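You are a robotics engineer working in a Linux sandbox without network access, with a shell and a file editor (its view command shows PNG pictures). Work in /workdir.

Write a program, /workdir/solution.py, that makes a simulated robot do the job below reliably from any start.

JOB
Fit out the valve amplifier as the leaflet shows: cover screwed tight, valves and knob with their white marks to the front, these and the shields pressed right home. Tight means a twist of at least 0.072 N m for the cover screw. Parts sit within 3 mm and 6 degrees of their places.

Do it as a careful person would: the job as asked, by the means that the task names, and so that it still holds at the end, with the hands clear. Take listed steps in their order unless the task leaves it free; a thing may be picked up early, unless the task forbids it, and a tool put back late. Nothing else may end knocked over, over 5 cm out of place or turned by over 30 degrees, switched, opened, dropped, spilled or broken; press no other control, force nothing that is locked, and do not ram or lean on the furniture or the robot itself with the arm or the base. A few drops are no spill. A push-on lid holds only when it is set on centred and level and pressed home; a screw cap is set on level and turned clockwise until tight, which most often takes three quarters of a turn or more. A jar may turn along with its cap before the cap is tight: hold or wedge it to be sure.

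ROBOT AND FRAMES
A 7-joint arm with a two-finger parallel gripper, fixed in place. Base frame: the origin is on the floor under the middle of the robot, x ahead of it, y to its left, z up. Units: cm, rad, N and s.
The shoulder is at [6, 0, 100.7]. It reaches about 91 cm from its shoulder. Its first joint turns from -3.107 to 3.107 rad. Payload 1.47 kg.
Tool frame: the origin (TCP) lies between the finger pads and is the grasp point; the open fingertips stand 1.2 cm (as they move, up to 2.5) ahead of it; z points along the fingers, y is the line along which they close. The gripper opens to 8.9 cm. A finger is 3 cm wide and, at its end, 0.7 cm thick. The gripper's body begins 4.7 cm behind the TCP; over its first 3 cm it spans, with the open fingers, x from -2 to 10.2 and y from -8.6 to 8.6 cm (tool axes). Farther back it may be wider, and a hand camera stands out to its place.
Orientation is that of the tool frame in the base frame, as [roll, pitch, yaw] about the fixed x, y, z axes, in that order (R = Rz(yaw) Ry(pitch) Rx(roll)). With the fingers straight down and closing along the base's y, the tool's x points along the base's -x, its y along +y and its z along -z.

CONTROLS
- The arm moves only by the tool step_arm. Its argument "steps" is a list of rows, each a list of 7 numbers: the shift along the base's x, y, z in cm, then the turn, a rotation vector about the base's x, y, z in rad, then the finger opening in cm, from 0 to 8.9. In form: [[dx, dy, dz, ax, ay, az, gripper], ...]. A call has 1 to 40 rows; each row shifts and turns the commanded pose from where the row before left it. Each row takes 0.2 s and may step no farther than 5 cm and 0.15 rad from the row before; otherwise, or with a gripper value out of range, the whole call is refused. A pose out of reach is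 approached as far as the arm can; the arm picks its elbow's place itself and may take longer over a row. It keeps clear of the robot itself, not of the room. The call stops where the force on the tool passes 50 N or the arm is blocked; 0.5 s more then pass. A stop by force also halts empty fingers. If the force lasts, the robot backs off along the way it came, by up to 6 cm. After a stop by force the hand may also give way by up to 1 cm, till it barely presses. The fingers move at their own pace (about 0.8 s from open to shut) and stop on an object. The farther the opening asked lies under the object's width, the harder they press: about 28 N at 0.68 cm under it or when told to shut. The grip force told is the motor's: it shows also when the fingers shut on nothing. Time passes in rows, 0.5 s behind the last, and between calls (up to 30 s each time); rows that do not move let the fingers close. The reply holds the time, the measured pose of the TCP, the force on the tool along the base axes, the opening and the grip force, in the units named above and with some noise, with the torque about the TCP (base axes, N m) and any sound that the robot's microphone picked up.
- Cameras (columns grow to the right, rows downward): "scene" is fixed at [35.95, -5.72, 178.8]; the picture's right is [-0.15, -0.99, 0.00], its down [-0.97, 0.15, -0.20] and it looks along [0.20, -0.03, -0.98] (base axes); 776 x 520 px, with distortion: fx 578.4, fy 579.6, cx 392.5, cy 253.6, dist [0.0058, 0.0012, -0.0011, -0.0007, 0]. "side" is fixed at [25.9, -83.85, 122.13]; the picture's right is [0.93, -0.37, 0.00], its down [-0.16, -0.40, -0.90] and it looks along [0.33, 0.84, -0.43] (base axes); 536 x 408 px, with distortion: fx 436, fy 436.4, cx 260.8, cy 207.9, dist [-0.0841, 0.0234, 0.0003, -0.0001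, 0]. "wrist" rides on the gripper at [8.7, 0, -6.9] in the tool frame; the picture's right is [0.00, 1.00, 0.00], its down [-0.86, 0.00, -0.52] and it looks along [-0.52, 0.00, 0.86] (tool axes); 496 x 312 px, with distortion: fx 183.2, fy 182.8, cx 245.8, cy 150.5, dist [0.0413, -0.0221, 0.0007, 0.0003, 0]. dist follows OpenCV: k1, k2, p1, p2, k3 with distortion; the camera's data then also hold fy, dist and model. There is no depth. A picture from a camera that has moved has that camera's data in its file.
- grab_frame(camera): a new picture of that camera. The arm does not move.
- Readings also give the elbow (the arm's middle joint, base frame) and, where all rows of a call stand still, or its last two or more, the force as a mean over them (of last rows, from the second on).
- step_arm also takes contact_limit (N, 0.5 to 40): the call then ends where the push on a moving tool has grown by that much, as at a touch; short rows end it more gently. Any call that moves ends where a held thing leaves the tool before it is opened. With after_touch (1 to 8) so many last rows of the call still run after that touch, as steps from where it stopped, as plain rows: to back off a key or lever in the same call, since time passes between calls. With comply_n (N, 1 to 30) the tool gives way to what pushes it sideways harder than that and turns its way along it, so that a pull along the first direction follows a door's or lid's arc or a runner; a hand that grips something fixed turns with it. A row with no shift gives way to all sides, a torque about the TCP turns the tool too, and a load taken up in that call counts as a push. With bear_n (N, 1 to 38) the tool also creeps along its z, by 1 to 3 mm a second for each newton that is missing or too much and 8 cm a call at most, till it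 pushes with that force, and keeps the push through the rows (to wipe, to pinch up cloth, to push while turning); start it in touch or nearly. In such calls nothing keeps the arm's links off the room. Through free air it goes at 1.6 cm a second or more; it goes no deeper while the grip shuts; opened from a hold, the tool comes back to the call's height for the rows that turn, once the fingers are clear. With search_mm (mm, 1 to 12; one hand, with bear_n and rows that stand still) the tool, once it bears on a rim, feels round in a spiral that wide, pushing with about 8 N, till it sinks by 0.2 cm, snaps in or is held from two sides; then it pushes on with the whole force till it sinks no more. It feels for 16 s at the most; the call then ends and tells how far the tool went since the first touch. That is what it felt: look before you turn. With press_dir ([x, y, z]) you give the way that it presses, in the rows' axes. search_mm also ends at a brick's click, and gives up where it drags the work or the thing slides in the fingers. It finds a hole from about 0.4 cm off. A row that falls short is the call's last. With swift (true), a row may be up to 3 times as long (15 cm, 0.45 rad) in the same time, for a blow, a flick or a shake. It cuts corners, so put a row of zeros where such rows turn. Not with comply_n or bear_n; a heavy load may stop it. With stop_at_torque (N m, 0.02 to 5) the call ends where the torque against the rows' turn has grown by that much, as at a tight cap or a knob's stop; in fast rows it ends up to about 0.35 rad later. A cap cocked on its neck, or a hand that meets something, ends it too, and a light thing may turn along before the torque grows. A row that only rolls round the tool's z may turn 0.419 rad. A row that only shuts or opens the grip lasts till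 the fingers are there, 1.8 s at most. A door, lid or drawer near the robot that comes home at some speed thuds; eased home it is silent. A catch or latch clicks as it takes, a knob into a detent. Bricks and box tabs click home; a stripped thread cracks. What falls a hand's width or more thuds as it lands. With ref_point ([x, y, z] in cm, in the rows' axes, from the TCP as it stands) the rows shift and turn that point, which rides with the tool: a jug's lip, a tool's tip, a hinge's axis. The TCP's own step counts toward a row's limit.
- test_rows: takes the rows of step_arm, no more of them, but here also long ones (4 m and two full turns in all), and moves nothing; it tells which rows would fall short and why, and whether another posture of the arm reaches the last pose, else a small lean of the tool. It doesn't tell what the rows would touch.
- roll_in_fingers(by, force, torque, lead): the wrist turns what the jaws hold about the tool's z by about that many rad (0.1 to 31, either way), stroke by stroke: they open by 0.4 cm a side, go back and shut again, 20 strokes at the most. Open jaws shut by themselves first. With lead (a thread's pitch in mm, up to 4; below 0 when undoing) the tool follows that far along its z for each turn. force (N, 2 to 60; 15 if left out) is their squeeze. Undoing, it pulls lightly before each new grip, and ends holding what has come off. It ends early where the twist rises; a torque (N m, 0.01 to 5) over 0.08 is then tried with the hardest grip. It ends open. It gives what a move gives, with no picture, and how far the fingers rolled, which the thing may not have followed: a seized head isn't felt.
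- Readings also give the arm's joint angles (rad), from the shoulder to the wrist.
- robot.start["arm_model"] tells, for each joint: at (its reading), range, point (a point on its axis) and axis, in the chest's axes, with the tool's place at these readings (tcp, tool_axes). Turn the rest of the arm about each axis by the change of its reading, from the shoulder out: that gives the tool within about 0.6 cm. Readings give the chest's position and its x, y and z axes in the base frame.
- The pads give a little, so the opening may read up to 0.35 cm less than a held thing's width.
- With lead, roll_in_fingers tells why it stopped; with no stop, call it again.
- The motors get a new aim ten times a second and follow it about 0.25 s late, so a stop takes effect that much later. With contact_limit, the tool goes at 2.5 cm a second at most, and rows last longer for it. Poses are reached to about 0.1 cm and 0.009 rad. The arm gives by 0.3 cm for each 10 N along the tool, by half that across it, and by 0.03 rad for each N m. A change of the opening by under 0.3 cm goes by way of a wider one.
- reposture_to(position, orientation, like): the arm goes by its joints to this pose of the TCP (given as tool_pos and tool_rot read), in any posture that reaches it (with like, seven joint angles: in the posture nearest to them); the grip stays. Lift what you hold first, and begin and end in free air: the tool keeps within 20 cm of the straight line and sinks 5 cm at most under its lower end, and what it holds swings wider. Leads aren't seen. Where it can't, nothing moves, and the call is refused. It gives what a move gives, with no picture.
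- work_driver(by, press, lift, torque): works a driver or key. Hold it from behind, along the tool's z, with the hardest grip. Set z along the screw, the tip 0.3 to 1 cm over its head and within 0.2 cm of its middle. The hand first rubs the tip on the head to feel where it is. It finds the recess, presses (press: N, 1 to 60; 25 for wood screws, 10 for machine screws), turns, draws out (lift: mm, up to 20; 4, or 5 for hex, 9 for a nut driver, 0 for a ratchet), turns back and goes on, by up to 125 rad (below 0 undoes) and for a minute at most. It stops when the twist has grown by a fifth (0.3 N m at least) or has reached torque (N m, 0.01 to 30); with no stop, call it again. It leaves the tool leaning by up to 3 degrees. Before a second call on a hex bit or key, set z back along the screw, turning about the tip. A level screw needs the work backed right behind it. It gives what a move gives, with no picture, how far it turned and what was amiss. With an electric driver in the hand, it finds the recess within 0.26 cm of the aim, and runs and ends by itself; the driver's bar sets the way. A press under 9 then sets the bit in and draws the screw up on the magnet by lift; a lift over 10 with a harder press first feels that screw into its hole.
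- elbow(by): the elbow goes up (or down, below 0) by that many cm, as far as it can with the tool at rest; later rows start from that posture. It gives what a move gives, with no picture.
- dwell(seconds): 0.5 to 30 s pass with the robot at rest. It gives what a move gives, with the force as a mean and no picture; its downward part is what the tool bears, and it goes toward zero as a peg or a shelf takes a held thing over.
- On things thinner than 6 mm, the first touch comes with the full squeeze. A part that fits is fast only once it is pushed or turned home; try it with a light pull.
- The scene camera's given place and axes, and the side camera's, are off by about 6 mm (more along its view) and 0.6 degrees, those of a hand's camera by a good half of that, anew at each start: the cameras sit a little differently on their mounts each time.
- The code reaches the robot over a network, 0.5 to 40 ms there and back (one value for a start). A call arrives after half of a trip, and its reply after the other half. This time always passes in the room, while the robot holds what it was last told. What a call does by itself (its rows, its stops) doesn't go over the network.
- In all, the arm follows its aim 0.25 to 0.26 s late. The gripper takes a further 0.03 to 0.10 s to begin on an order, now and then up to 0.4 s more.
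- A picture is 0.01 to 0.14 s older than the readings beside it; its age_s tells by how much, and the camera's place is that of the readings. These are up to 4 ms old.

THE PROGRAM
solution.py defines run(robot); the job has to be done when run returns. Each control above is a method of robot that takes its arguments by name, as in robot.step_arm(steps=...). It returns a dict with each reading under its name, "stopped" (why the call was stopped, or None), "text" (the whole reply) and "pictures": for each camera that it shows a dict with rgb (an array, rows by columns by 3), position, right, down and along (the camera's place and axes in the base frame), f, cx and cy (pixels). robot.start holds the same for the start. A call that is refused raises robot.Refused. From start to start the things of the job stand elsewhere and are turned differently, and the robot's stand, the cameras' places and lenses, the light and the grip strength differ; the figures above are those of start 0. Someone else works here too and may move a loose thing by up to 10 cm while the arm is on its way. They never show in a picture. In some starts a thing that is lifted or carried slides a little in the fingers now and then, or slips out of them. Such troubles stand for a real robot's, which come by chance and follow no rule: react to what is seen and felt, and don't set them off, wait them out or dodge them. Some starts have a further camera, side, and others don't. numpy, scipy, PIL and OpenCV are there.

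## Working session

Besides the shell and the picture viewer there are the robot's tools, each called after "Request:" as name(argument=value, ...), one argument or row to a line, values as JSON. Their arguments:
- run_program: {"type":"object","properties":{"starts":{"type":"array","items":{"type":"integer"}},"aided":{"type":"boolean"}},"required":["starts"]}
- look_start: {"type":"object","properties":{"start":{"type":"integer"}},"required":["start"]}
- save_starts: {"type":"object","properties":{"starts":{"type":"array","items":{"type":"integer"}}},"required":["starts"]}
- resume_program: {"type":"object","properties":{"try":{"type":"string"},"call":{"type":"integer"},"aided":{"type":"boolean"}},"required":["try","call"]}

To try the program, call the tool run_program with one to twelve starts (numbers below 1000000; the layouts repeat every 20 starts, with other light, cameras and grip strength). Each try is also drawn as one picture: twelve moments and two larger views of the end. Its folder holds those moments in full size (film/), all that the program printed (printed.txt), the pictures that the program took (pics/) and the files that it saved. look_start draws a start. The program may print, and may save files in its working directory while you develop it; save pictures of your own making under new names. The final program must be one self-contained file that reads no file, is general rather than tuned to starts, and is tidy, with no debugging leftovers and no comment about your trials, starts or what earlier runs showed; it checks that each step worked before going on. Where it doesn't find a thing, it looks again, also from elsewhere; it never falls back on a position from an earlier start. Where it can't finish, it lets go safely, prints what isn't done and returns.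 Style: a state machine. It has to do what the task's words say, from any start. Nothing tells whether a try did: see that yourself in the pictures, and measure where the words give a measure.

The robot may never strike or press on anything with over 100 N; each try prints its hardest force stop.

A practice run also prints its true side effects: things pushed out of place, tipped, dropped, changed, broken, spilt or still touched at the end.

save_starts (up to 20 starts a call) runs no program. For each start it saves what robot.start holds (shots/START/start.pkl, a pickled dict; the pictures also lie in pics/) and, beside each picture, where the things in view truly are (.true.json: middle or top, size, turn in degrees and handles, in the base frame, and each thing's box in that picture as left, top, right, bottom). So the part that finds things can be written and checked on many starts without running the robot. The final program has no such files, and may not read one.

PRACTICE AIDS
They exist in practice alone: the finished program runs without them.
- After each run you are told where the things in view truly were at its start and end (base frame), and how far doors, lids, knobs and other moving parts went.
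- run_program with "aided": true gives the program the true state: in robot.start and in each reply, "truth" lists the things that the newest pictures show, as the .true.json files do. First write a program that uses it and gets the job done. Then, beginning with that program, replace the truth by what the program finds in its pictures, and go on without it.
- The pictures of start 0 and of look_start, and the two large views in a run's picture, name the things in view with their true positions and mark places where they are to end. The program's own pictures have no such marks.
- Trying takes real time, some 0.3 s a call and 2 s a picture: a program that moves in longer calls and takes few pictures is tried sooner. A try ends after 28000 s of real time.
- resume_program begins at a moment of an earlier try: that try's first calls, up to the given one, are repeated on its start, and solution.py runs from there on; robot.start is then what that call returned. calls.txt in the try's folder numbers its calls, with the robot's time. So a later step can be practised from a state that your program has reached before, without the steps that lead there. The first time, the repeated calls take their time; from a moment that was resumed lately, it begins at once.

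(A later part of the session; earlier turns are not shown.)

Request:
run_program(
  starts=[1030,1031,1032,1033,1034,1035,1036,1037,1038,1039],
)

```text
start 1030: the program ran to its end; ended at 722 s after 461 calls; force stops 0; side effects: none; picture: runs/067_start1030/film.png
truly, at the start (base frame, cm): amplifier chassis middle [63.8, -8.0, 78.5], turned -90.0 degrees; transformer cover middle [64.4, -31.6, 75.6], turned 88.0 degrees; volume knob middle [71.4, -32.1, 73.9], turned -8.0 degrees; rectifier valve middle [73.9, 14.0, 79.5], turned -166.0 degrees; driver valve middle [65.3, 25.0, 78.6], turned 134.0 degrees; driver valve middle [66.4, 16.8, 78.6], turned -151.0 degrees; power valve middle [72.7, 22.1, 80.4], turned 119.0 degrees; power valve middle [80.2, 19.2, 80.4], turned 174.0 degrees; valve shield middle [54.9, -30.7, 77.1], turned 170.0 degrees; valve shield middle [55.6, -38.3, 77.1], turned -141.0 degrees
truly, at the end (base frame, cm): amplifier chassis middle [63.8, -8.0, 78.5], turned -90.0 degrees; transformer cover middle [70.4, -8.0, 81.4], turned 90.0 degrees; volume knob middle [57.2, -8.0, 79.9], turned -90.0 degrees; rectifier valve middle [63.6, -8.0, 82.8], turned 180.0 degrees; driver valve middle [57.8, -14.8, 81.9], turned 180.0 degrees; driver valve middle [57.7, -1.2, 81.8], turned 180.0 degrees; power valve middle [63.4, 3.8, 83.8], turned 180.0 degrees; power valve middle [63.4, -19.8, 83.7], turned 180.0 degrees; valve shield middle [57.8, -14.8, 82.9], turned -175.0 degrees; valve shield middle [57.8, -1.2, 82.9], turned -102.0 degrees; cross screwdriver middle [55.0, 36.0, 74.5], turned -90.0 degrees
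truly, parts that move: way bar (green end pushed in: it drives in; red: o slides from -5 (shut) to 5 (open) mm: 5 at the start, 5 to 5 on the way, 5 at the end; electric cross screwdriver shaft turns from 0 (shut) to 360 (open) degrees: -0 at the start, -4470.9 to -0 on the way, -0 at the end
The amplifier is fitted out.

start 1031: the program ran to its end; ended at 686 s after 466 calls; force stops 0; side effects: none; picture: runs/067_start1031/film.png
truly, at the start (base frame, cm): amplifier chassis middle [60.4, 1.2, 78.5], turned 90.0 degrees; transformer cover middle [58.5, -21.6, 75.6], turned -95.0 degrees; cover screw middle [68.2, -26.0, 75.6], turned 172.0 degrees; cover screw middle [67.8, -29.6, 75.6], turned 172.0 degrees; volume knob middle [67.0, -18.3, 73.9], turned 5.0 degrees; rectifier valve middle [75.2, 22.9, 79.5], turned -137.0 degrees; driver valve middle [62.3, 28.3, 78.6], turned 163.0 degrees; driver valve middle [67.3, 21.7, 78.6], turned -122.0 degrees; power valve middle [70.2, 29.5, 80.4], turned 148.0 degrees; power valve middle [78.1, 30.6, 80.4], turned -157.0 degrees; valve shield middle [49.0, -19.3, 77.1], turned 163.0 degrees; valve shield middle [48.8, -28.3, 77.1], turned 168.0 degrees; electric cross screwdriver middle [81.9, -18.0, 88.9], turned -82.0 degrees
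truly, at the end (base frame, cm): amplifier chassis middle [60.4, 1.2, 78.5], turned 90.0 degrees; transformer cover middle [53.8, 1.1, 81.4], turned 90.0 degrees; cover screw middle [53.8, -2.7, 83.4], turned 144.0 degrees; cover screw middle [53.8, 5.1, 83.4], turned 165.0 degrees; volume knob middle [67.0, 1.1, 79.9], turned 90.0 degrees; rectifier valve middle [60.5, 1.2, 82.9], turned 0.0 degrees; driver valve middle [66.4, 7.9, 81.9], turned 0.0 degrees; driver valve middle [66.3, -5.6, 81.9], turned 0.0 degrees; power valve middle [60.8, 12.9, 83.7], turned 0.0 degrees; power valve middle [60.7, -10.6, 83.7], turned 0.0 degrees; valve shield middle [66.4, -5.6, 82.9], turned -135.0 degrees; valve shield middle [66.4, 8.0, 82.9], turned -148.0 degrees
truly, parts that move: way bar (green end pushed in: it drives in; red: o slides from -5 (shut) to 5 (open) mm: 5 at the start, 5 to 5 on the way, 5 at the end; electric cross screwdriver shaft turns from 0 (shut) to 360 (open) degrees: -0 at the start, -4708 to -0 on the way, -4708 at the end
The amplifier is fitted out.

start 1032: the program ran to its end; ended at 740 s after 491 calls; force stops 0; side effects: none; picture: runs/067_start1032/film.png
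truly, at the start (base frame, cm): amplifier chassis middle [58.8, -8.0, 78.5], turned -90.0 degrees; transformer cover middle [59.8, -31.0, 75.6], turned -84.0 degrees; volume knob middle [69.8, -28.4, 73.9], turned -50.0 degrees; rectifier valve middle [61.0, 13.0, 79.5], turned -150.0 degrees; driver valve middle [49.6, 21.1, 78.6], turned 150.0 degrees; driver valve middle [53.0, 13.6, 78.6], turned -135.0 degrees; power valve middle [57.6, 20.4, 80.4], turned 135.0 degrees; power valve middle [65.5, 19.8, 80.4], turned -170.0 degrees; valve shield middle [50.4, -27.3, 77.1], turned 166.0 degrees; valve shield middle [51.4, -34.5, 77.1], turned 162.0 degrees; valve rack middle [57.3, 16.9, 74.3], turned -95.0 degrees; woofer screw middle [57.3, 33.1, 75.6], turned 180.0 degrees; electric cross screwdriver middle [67.7, 38.5, 88.9], turned -90.0 degrees; cross screwdriver middle [50.0, 36.0, 74.5], turned -90.0 degrees; woofer screw middle [57.3, 36.7, 75.6], turned 180.0 degrees
truly, at the end (base frame, cm): amplifier chassis middle [58.8, -8.0, 78.5], turned -90.0 degrees; transformer cover middle [65.4, -8.0, 81.4], turned 90.0 degrees; cover screw middle [65.4, -4.1, 83.4], turned 112.0 degrees; volume knob middle [52.2, -8.0, 79.9], turned -90.0 degrees; rectifier valve middle [58.6, -8.0, 82.9], turned 180.0 degrees; driver valve middle [52.8, -14.8, 81.8], turned 180.0 degrees; driver valve middle [52.8, -1.2, 81.8], turned 180.0 degrees; power valve middle [58.3, -19.8, 83.7], turned 180.0 degrees; power valve middle [58.3, 3.7, 83.8], turned 180.0 degrees; valve shield middle [52.8, -1.2, 82.9], turned -124.0 degrees; valve shield middle [52.8, -14.8, 82.9], turned -174.0 degrees; valve rack middle [57.3, 16.9, 74.3], turned -95.0 degrees
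truly, parts that move: way bar (green end pushed in: it drives in; red: o slides from -5 (shut) to 5 (open) mm: 5 at the start, 5 to 5 on the way, 5 at the end; electric cross screwdriver shaft turns from 0 (shut) to 360 (open) degrees: -0 at the start, -5494.2 to -0 on the way, -0 at the end
grasp: the hand touched something on its way to the cover
The amplifier is fitted out.

start 1033: the program ran to its end; ended at 685 s after 445 calls; force stops 0; side effects: none; picture: runs/067_start1033/film.png
truly, at the start (base frame, cm): amplifier chassis middle [32.4, -29.6, 78.5], turned -135.0 degrees; transformer cover middle [14.2, -51.5, 75.6], turned -132.0 degrees; cover screw middle [19.4, -57.1, 75.6], turned 143.0 degrees; cover screw middle [17.2, -60.0, 75.6], turned 143.0 degrees; volume knob middle [25.9, -50.6, 73.9], turned -27.0 degrees; rectifier valve middle [49.7, -18.7, 79.5], turned 170.0 degrees; driver valve middle [46.2, -5.2, 78.6], turned 110.0 degrees; driver valve middle [44.0, -13.1, 78.6], turned -175.0 degrees; power valve middle [51.9, -10.8, 80.4], turned 95.0 degrees; power valve middle [57.6, -16.4, 80.4], turned 150.0 degrees; valve shield middle [12.8, -36.6, 77.1], turned 139.0 degrees; valve shield middle [6.8, -44.3, 77.1], turned 123.0 degrees; cross screwdriver middle [37.1, -49.4, 74.5], turned -123.0 degrees; valve rack middle [49.4, -13.3, 74.3], turned -135.0 degrees; amplifier leaflet middle [61.9, -55.5, 86.3], turned -129.0 degrees; electric cross screwdriver middle [27.0, -64.2, 88.9], turned -130.0 degrees
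truly, at the end (base frame, cm): amplifier chassis middle [32.4, -29.6, 78.5], turned -135.0 degrees; transformer cover middle [37.1, -34.3, 81.4], turned -135.0 degrees; cover screw middle [39.8, -31.5, 83.4], turned 103.0 degrees; cover screw middle [34.3, -37.0, 83.4], turned 117.0 degrees; volume knob middle [27.7, -24.9, 79.9], turned -135.0 degrees; rectifier valve middle [32.3, -29.4, 82.8], turned 135.0 degrees; driver valve middle [23.3, -30.1, 81.9], turned 135.0 degrees; driver valve middle [32.9, -20.4, 81.9], turned 135.0 degrees; power valve middle [23.7, -37.6, 83.8], turned 135.0 degrees; power valve middle [40.4, -21.0, 83.8], turned 135.0 degrees; valve shield middle [33.0, -20.5, 82.9], turned -135.0 degrees; valve shield middle [23.3, -30.1, 82.9], turned 154.0 degrees; valve rack middle [49.4, -13.3, 74.3], turned -135.0 degrees; woofer screw middle [60.4, 0.6, 75.6], turned 135.0 degrees; cross screwdriver middle [57.3, 7.8, 74.5], turned -135.0 degrees; electric cross screwdriver middle [71.6, -3.0, 88.9], turned -135.0 degrees
truly, parts that move: way bar (green end pushed in: it drives in; red: o slides from -5 (shut) to 5 (open) mm: 5 at the start, 5 to 5 on the way, 5 at the end; electric cross screwdriver shaft turns from 0 (shut) to 360 (open) degrees: -0 at the start, -4737.3 to -0 on the way, -0 at the end
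The amplifier is fitted out.

start 1034: the program ran to its end; ended at 687 s after 449 calls; force stops 0; side effects: none; picture: runs/067_start1034/film.png
truly, at the start (base frame, cm): amplifier chassis middle [53.8, -8.0, 78.5], turned -90.0 degrees; transformer cover middle [55.4, -37.5, 75.6], turned -77.0 degrees; cover screw middle [63.7, -37.9, 75.6], turned -177.0 degrees; cover screw middle [63.9, -41.5, 75.6], turned -177.0 degrees; volume knob middle [55.0, -27.9, 73.9], turned 160.0 degrees; rectifier valve middle [67.0, 13.4, 79.5], turned -151.0 degrees; driver valve middle [55.8, 21.8, 78.6], turned 149.0 degrees; driver valve middle [59.0, 14.2, 78.6], turned -136.0 degrees; power valve middle [63.8, 21.0, 80.4], turned 134.0 degrees; power valve middle [71.7, 20.1, 80.4], turned -171.0 degrees; valve shield middle [47.3, -27.4, 77.1], turned 180.0 degrees; valve shield middle [47.6, -40.1, 77.1], turned 172.0 degrees; electric cross screwdriver middle [75.1, -34.8, 88.9], turned -76.0 degrees; cross screwdriver middle [69.5, -16.3, 74.5], turned -104.0 degrees; way bar (green end pushed in: it drives in; red: o middle [74.6, -34.9, 83.8], slid to 0.5 (shut -0.5, open 0.5); cover screw block middle [63.8, -39.7, 74.2], turned -87.0 degrees
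truly, at the end (base frame, cm): amplifier chassis middle [53.8, -8.0, 78.5], turned -90.0 degrees; transformer cover middle [60.4, -8.1, 81.4], turned -90.0 degrees; cover screw middle [60.4, -11.9, 83.4], turned 162.0 degrees; cover screw middle [60.4, -4.1, 83.4], turned 172.0 degrees; volume knob middle [47.2, -8.0, 79.9], turned -89.0 degrees; rectifier valve middle [53.6, -8.0, 82.9], turned 180.0 degrees; driver valve middle [47.8, -14.8, 81.9], turned 180.0 degrees; driver valve middle [47.8, -1.2, 81.9], turned 180.0 degrees; power valve middle [53.4, -19.7, 83.7], turned -180.0 degrees; power valve middle [53.4, 3.8, 83.7], turned 180.0 degrees; valve shield middle [47.8, -1.2, 82.9], turned -126.0 degrees; valve shield middle [47.8, -14.8, 82.9], turned -163.0 degrees
truly, parts that move: way bar (green end pushed in: it drives in; red: o slides from -5 (shut) to 5 (open) mm: 5 at the start, 5 to 5 on the way, 5 at the end; electric cross screwdriver shaft turns from 0 (shut) to 360 (open) degrees: -0 at the start, -4608.8 to -0 on the way, -0 at the end
The amplifier is fitted out.

start 1035: the program ran to its end; ended at 755 s after 502 calls; force stops 0; side effects: none; picture: runs/067_start1035/film.png
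truly, at the start (base frame, cm): amplifier chassis middle [48.8, -3.0, 78.5], turned -90.0 degrees; transformer cover middle [48.0, -28.6, 75.6], turned -84.0 degrees; cover screw middle [56.7, -34.4, 75.6], turned 161.0 degrees; cover screw middle [55.6, -37.8, 75.6], turned 161.0 degrees; volume knob middle [69.5, -12.2, 73.9], turned -41.0 degrees; rectifier valve middle [55.6, 19.6, 79.5], turned -145.0 degrees; driver valve middle [43.5, 26.7, 78.6], turned 155.0 degrees; driver valve middle [47.6, 19.6, 78.6], turned -130.0 degrees; power valve middle [51.5, 26.8, 80.4], turned 140.0 degrees; power valve middle [59.5, 26.8, 80.4], turned -165.0 degrees; valve shield middle [39.0, -21.7, 77.1], turned 178.0 degrees; valve shield middle [39.3, -31.0, 77.1], turned 157.0 degrees; electric cross screwdriver middle [68.3, -32.4, 88.9], turned -105.0 degrees; way bar (green end pushed in: it drives in; red: o middle [67.8, -32.3, 83.8], slid to 0.5 (shut -0.5, open 0.5); cover screw block middle [56.2, -36.1, 74.2], turned -109.0 degrees; electric cross screwdriver shaft middle [68.4, -32.5, 78.5], turned to -0.0 degrees (shut 0.0, open 360.0)
truly, at the end (base frame, cm): amplifier chassis middle [48.8, -3.0, 78.5], turned -90.0 degrees; transformer cover middle [55.4, -3.0, 81.4], turned -90.0 degrees; cover screw middle [55.4, 0.9, 83.4], turned 124.0 degrees; cover screw middle [55.4, -6.9, 83.4], turned 177.0 degrees; volume knob middle [42.2, -3.0, 79.9], turned -89.0 degrees; rectifier valve middle [48.6, -3.0, 82.8], turned 180.0 degrees; driver valve middle [42.7, -9.8, 81.9], turned 180.0 degrees; driver valve middle [42.7, 3.8, 81.9], turned 180.0 degrees; power valve middle [51.6, 26.6, 80.4], turned 123.0 degrees; power valve middle [48.3, -14.8,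 83.7], turned 180.0 degrees; valve shield middle [42.8, 3.8, 82.9], turned -102.0 degrees; valve shield middle [42.8, -9.8, 82.9], turned -178.0 degrees; cross screwdriver middle [40.0, 41.0, 74.5], turned -90.0 degrees; woofer screw middle [47.3, 38.1, 75.6], turned 180.0 degrees; valve rack middle [51.6, 23.2, 74.3], turned -90.0 degrees; woofer screw middle [47.3, 41.7, 75.6], turned 180.0 degrees
truly, parts that move: way bar (green end pushed in: it drives in; red: o slides from -5 (shut) to 5 (open) mm: 5 at the start, 5 to 5 on the way, 5 at the end; electric cross screwdriver shaft turns from 0 (shut) to 360 (open) degrees: -0 at the start, -4645.1 to -0 on the way, -4645.1 at the end
carry: the power is not in the fingers
locate: no power is found
locate: no power is found
locate: no power is found
locate: no power is found
locate: no power is found
locate: no power is found
locate: no power is found
locate: no power is found
locate: no power is found
locate: no power is found
Not done: fit the left power valve

start 1036: the program ran to its end; ended at 1141 s after 661 calls; force stops 0; side effects: triode shield on the floor; picture: runs/067_start1036/film.png
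truly, at the start (base frame, cm): amplifier chassis middle [58.8, 2.0, 78.5], turned -90.0 degrees; transformer cover middle [61.3, -26.9, 75.6], turned -96.0 degrees; volume knob middle [71.6, -17.3, 73.9], turned 164.0 degrees; rectifier valve middle [65.0, 24.3, 79.5], turned -142.0 degrees; driver valve middle [52.6, 30.8, 78.6], turned 158.0 degrees; driver valve middle [57.0, 23.8, 78.6], turned -127.0 degrees; power valve middle [60.6, 31.2, 80.4], turned 143.0 degrees; power valve middle [68.6, 31.7, 80.4], turned -162.0 degrees; valve shield middle [49.9, -20.4, 77.1], turned -157.0 degrees; valve shield middle [53.9, -28.3, 77.1], turned -167.0 degrees; cover screw block middle [68.9, -30.0, 74.2], turned -78.0 degrees; electric cross screwdriver middle [80.0, -18.8, 88.9], turned -102.0 degrees; way bar (green end pushed in: it drives in; red: o middle [79.5, -18.7, 83.8], slid to 0.5 (shut -0.5, open 0.5)
truly, at the end (base frame, cm): amplifier chassis middle [58.8, 2.0, 78.5], turned -90.0 degrees; transformer cover middle [65.5, 2.0, 81.4], turned -90.0 degrees; volume knob middle [52.2, 2.0, 79.9], turned -87.0 degrees; rectifier valve middle [58.6, 2.0, 82.8], turned 180.0 degrees; driver valve middle [52.8, -4.8, 81.9], turned 180.0 degrees; driver valve middle [52.8, 8.8, 81.9], turned 180.0 degrees; power valve middle [60.6, 31.2, 80.4], turned 143.0 degrees; power valve middle [68.6, 31.7, 80.4], turned -162.0 degrees; valve shield middle [24.4, -27.0, 2.1], turned -71.0 degrees; valve shield middle [52.8, -4.8, 82.9], turned -136.0 degrees; foil bag middle [-1.4, -38.9, 75.3], turned -153.0 degrees
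truly, parts that move: way bar (green end pushed in: it drives in; red: o slides from -5 (shut) to 5 (open) mm: 5 at the start, 5 to 5 on the way, 5 at the end; electric cross screwdriver shaft turns from 0 (shut) to 360 (open) degrees: -0 at the start, -4560.2 to -0 on the way, -4560.2 at the end
carry: the cover is not in the fingers
carry: the shield is not in the fingers
inspect: the lost shield is not found
inspect: the lost shield is not found
grasp: the lying shield is not in the fingers
grasp: the lying shield is not in the fingers
grasp: the lying shield is not in the fingers
grasp: the lying shield is not in the fingers
grasp: the lying shield is not in the fingers
grasp: the lying shield is not in the fingers
grasp: the lying shield is not in the fingers
Not done: fit the left shield, fit the right power valve, fit the left power valve

start 1037: the program ran to its end; ended at 742 s after 498 calls; force stops 0; side effects: none; picture: runs/067_start1037/film.png
truly, at the start (base frame, cm): amplifier chassis middle [63.8, -3.0, 78.5], turned -90.0 degrees; transformer cover middle [65.0, -25.6, 75.6], turned -110.0 degrees; cover screw middle [70.7, -34.9, 75.6], turned -176.0 degrees; cover screw middle [71.0, -38.5, 75.6], turned -176.0 degrees; volume knob middle [73.0, -24.2, 73.9], turned -21.0 degrees; rectifier valve middle [69.2, 17.8, 79.5], turned -145.0 degrees; driver valve middle [57.2, 25.1, 78.6], turned 155.0 degrees; driver valve middle [61.2, 17.8, 78.6], turned -130.0 degrees; power valve middle [65.2, 25.0, 80.4], turned 140.0 degrees; power valve middle [73.2, 25.0, 80.4], turned -165.0 degrees; valve shield middle [56.0, -22.3, 77.1], turned 159.0 degrees; valve shield middle [60.9, -37.6, 77.1], turned 155.0 degrees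; cross screwdriver middle [55.0, 41.0, 74.5], turned -90.0 degrees; valve rack middle [65.2, 21.4, 74.3], turned -90.0 degrees; woofer screw middle [62.3, 38.1, 75.6], turned 180.0 degrees; woofer screw middle [62.3, 41.7, 75.6], turned 180.0 degrees
truly, at the end (base frame, cm): amplifier chassis middle [63.8, -3.0, 78.5], turned -90.0 degrees; transformer cover middle [70.4, -3.0, 81.4], turned -90.0 degrees; cover screw middle [70.4, -6.9, 83.4], turned 112.0 degrees; cover screw middle [70.4, 0.9, 83.4], turned 135.0 degrees; volume knob middle [57.2, -3.0, 79.9], turned -89.0 degrees; rectifier valve middle [63.6, -3.0, 82.9], turned 180.0 degrees; driver valve middle [57.8, -9.8, 81.9], turned 180.0 degrees; driver valve middle [57.8, 3.8, 81.9], turned 180.0 degrees; power valve middle [63.4, -14.8, 83.8], turned 180.0 degrees; power valve middle [63.4, 8.7, 83.8], turned 180.0 degrees; valve shield middle [57.8, 3.8, 82.9], turned -132.0 degrees; valve shield middle [57.8, -9.8, 82.9], turned 170.0 degrees
truly, parts that move: way bar (green end pushed in: it drives in; red: o slides from -5 (shut) to 5 (open) mm: 5 at the start, 5 to 5 on the way, 5 at the end; electric cross screwdriver shaft turns from 0 (shut) to 360 (open) degrees: -0 at the start, -4508.2 to -0 on the way, -0 at the end
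The amplifier is fitted out.

start 1038: the program ran to its end; ended at 720 s after 469 calls; force stops 0; side effects: none; picture: runs/067_start1038/film.png
truly, at the start (base frame, cm): amplifier chassis middle [58.8, 2.0, 78.5], turned -90.0 degrees; transformer cover middle [59.3, -22.6, 75.6], turned -84.0 degrees; cover screw middle [69.0, -29.0, 75.6], turned 163.0 degrees; cover screw middle [68.0, -32.5, 75.6], turned 163.0 degrees; volume knob middle [73.2, -14.8, 73.9], turned 55.0 degrees; rectifier valve middle [63.6, 23.0, 79.5], turned -139.0 degrees; driver valve middle [50.9, 28.9, 78.6], turned 161.0 degrees; driver valve middle [55.6, 22.2, 78.6], turned -124.0 degrees; power valve middle [58.9, 29.7, 80.4], turned 146.0 degrees; power valve middle [66.9, 30.5, 80.4], turned -159.0 degrees; valve shield middle [49.8, -20.0, 77.1], turned 168.0 degrees; valve shield middle [59.6, -32.5, 77.1], turned -164.0 degrees; valve rack middle [59.3, 26.1, 74.3], turned -84.0 degrees; electric cross screwdriver middle [76.7, -24.1, 88.9], turned -91.0 degrees
truly, at the end (base frame, cm): amplifier chassis middle [58.8, 2.0, 78.5], turned -90.0 degrees; transformer cover middle [65.4, 1.9, 81.4], turned 90.0 degrees; cover screw middle [65.4, -1.9, 83.4], turned 133.0 degrees; cover screw middle [65.4, 5.9, 83.4], turned 131.0 degrees; volume knob middle [52.2, 2.0, 79.9], turned -89.0 degrees; rectifier valve middle [58.6, 2.0, 82.8], turned 180.0 degrees; driver valve middle [52.8, -4.8, 81.9], turned 180.0 degrees; driver valve middle [52.8, 8.8, 81.8], turned 180.0 degrees; power valve middle [58.4, -9.8, 83.7], turned 180.0 degrees; power valve middle [58.4, 13.7, 83.8], turned 180.0 degrees; valve shield middle [52.8, 8.8, 82.9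], turned -155.0 degrees; valve shield middle [52.8, -4.8, 82.9], turned -134.0 degrees
truly, parts that move: way bar (green end pushed in: it drives in; red: o slides from -5 (shut) to 5 (open) mm: 5 at the start, 5 to 5 on the way, 5 at the end; electric cross screwdriver shaft turns from 0 (shut) to 360 (open) degrees: -0 at the start, -4482.3 to -0 on the way, -0 at the end
The amplifier is fitted out.

start 1039: the program ran to its end; ended at 788 s after 516 calls; force stops 0; side effects: none; picture: runs/067_start1039/film.png
truly, at the start (base frame, cm): amplifier chassis middle [48.8, 2.0, 78.5], turned -90.0 degrees; transformer cover middle [50.3, -21.5, 75.6], turned -99.0 degrees; cover screw middle [57.7, -27.5, 75.6], turned -180.0 degrees; cover screw middle [57.7, -31.1, 75.6], turned -180.0 degrees; volume knob middle [57.6, -19.9, 73.9], turned -49.0 degrees; rectifier valve middle [55.1, 23.9, 79.5], turned -142.0 degrees; driver valve middle [42.8, 30.5, 78.6], turned 158.0 degrees; driver valve middle [47.2, 23.5, 78.6], turned -127.0 degrees; power valve middle [50.8, 30.9, 80.4], turned 143.0 degrees; power valve middle [58.8, 31.2, 80.4], turned -162.0 degrees; valve shield middle [40.9, -20.1, 77.1], turned 160.0 degrees; valve shield middle [42.7, -31.2, 77.1], turned 63.0 degrees; electric cross screwdriver middle [57.7, 48.5, 88.9], turned -90.0 degrees; valve rack middle [51.0, 27.3, 74.3], turned -87.0 degrees; way bar (green end pushed in: it drives in; red: o middle [57.2, 48.5, 83.8], slid to 0.5 (shut -0.5, open 0.5); woofer screw middle [47.3, 43.1, 75.6], turned 180.0 degrees
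truly, at the end (base frame, cm): amplifier chassis middle [48.8, 2.0, 78.5], turned -90.0 degrees; transformer cover middle [55.4, 2.0, 81.4], turned 90.0 degrees; cover screw middle [55.4, 5.9, 83.4], turned 147.0 degrees; cover screw middle [55.4, -1.9, 83.4], turned -156.0 degrees; volume knob middle [42.2, 2.0, 79.9], turned -93.0 degrees; rectifier valve middle [48.6, 2.0, 82.8], turned 180.0 degrees; driver valve middle [42.8, -4.8, 81.8], turned 180.0 degrees; driver valve middle [42.8, 8.8, 81.8], turned 180.0 degrees; power valve middle [48.4, -9.8, 83.7], turned 180.0 degrees; power valve middle [48.4, 13.7, 83.7], turned 180.0 degrees; valve shield middle [42.8, 8.8, 82.9], turned -154.0 degrees; valve shield middle [42.8, -4.8, 82.9], turned 90.0 degrees; valve rack middle [51.0, 27.3, 74.3], turned -87.0 degrees; cross screwdriver middle [40.0, 46.0, 74.5], turned -90.0 degrees; woofer screw middle [47.3, 43.1, 75.6], turned 180.0 degrees; woofer screw middle [47.3, 46.7, 75.6], turned 180.0 degrees
truly, parts that move: way bar (green end pushed in: it drives in; red: o slides from -5 (shut) to 5 (open) mm: 5 at the start, 5 to 5 on the way, 5 at the end; electric cross screwdriver shaft turns from 0 (shut) to 360 (open) degrees: -0 at the start, -4468.3 to -0 on the way, -0 at the end
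carry: the knob is not in the fingers
The amplifier is fitted out.
```

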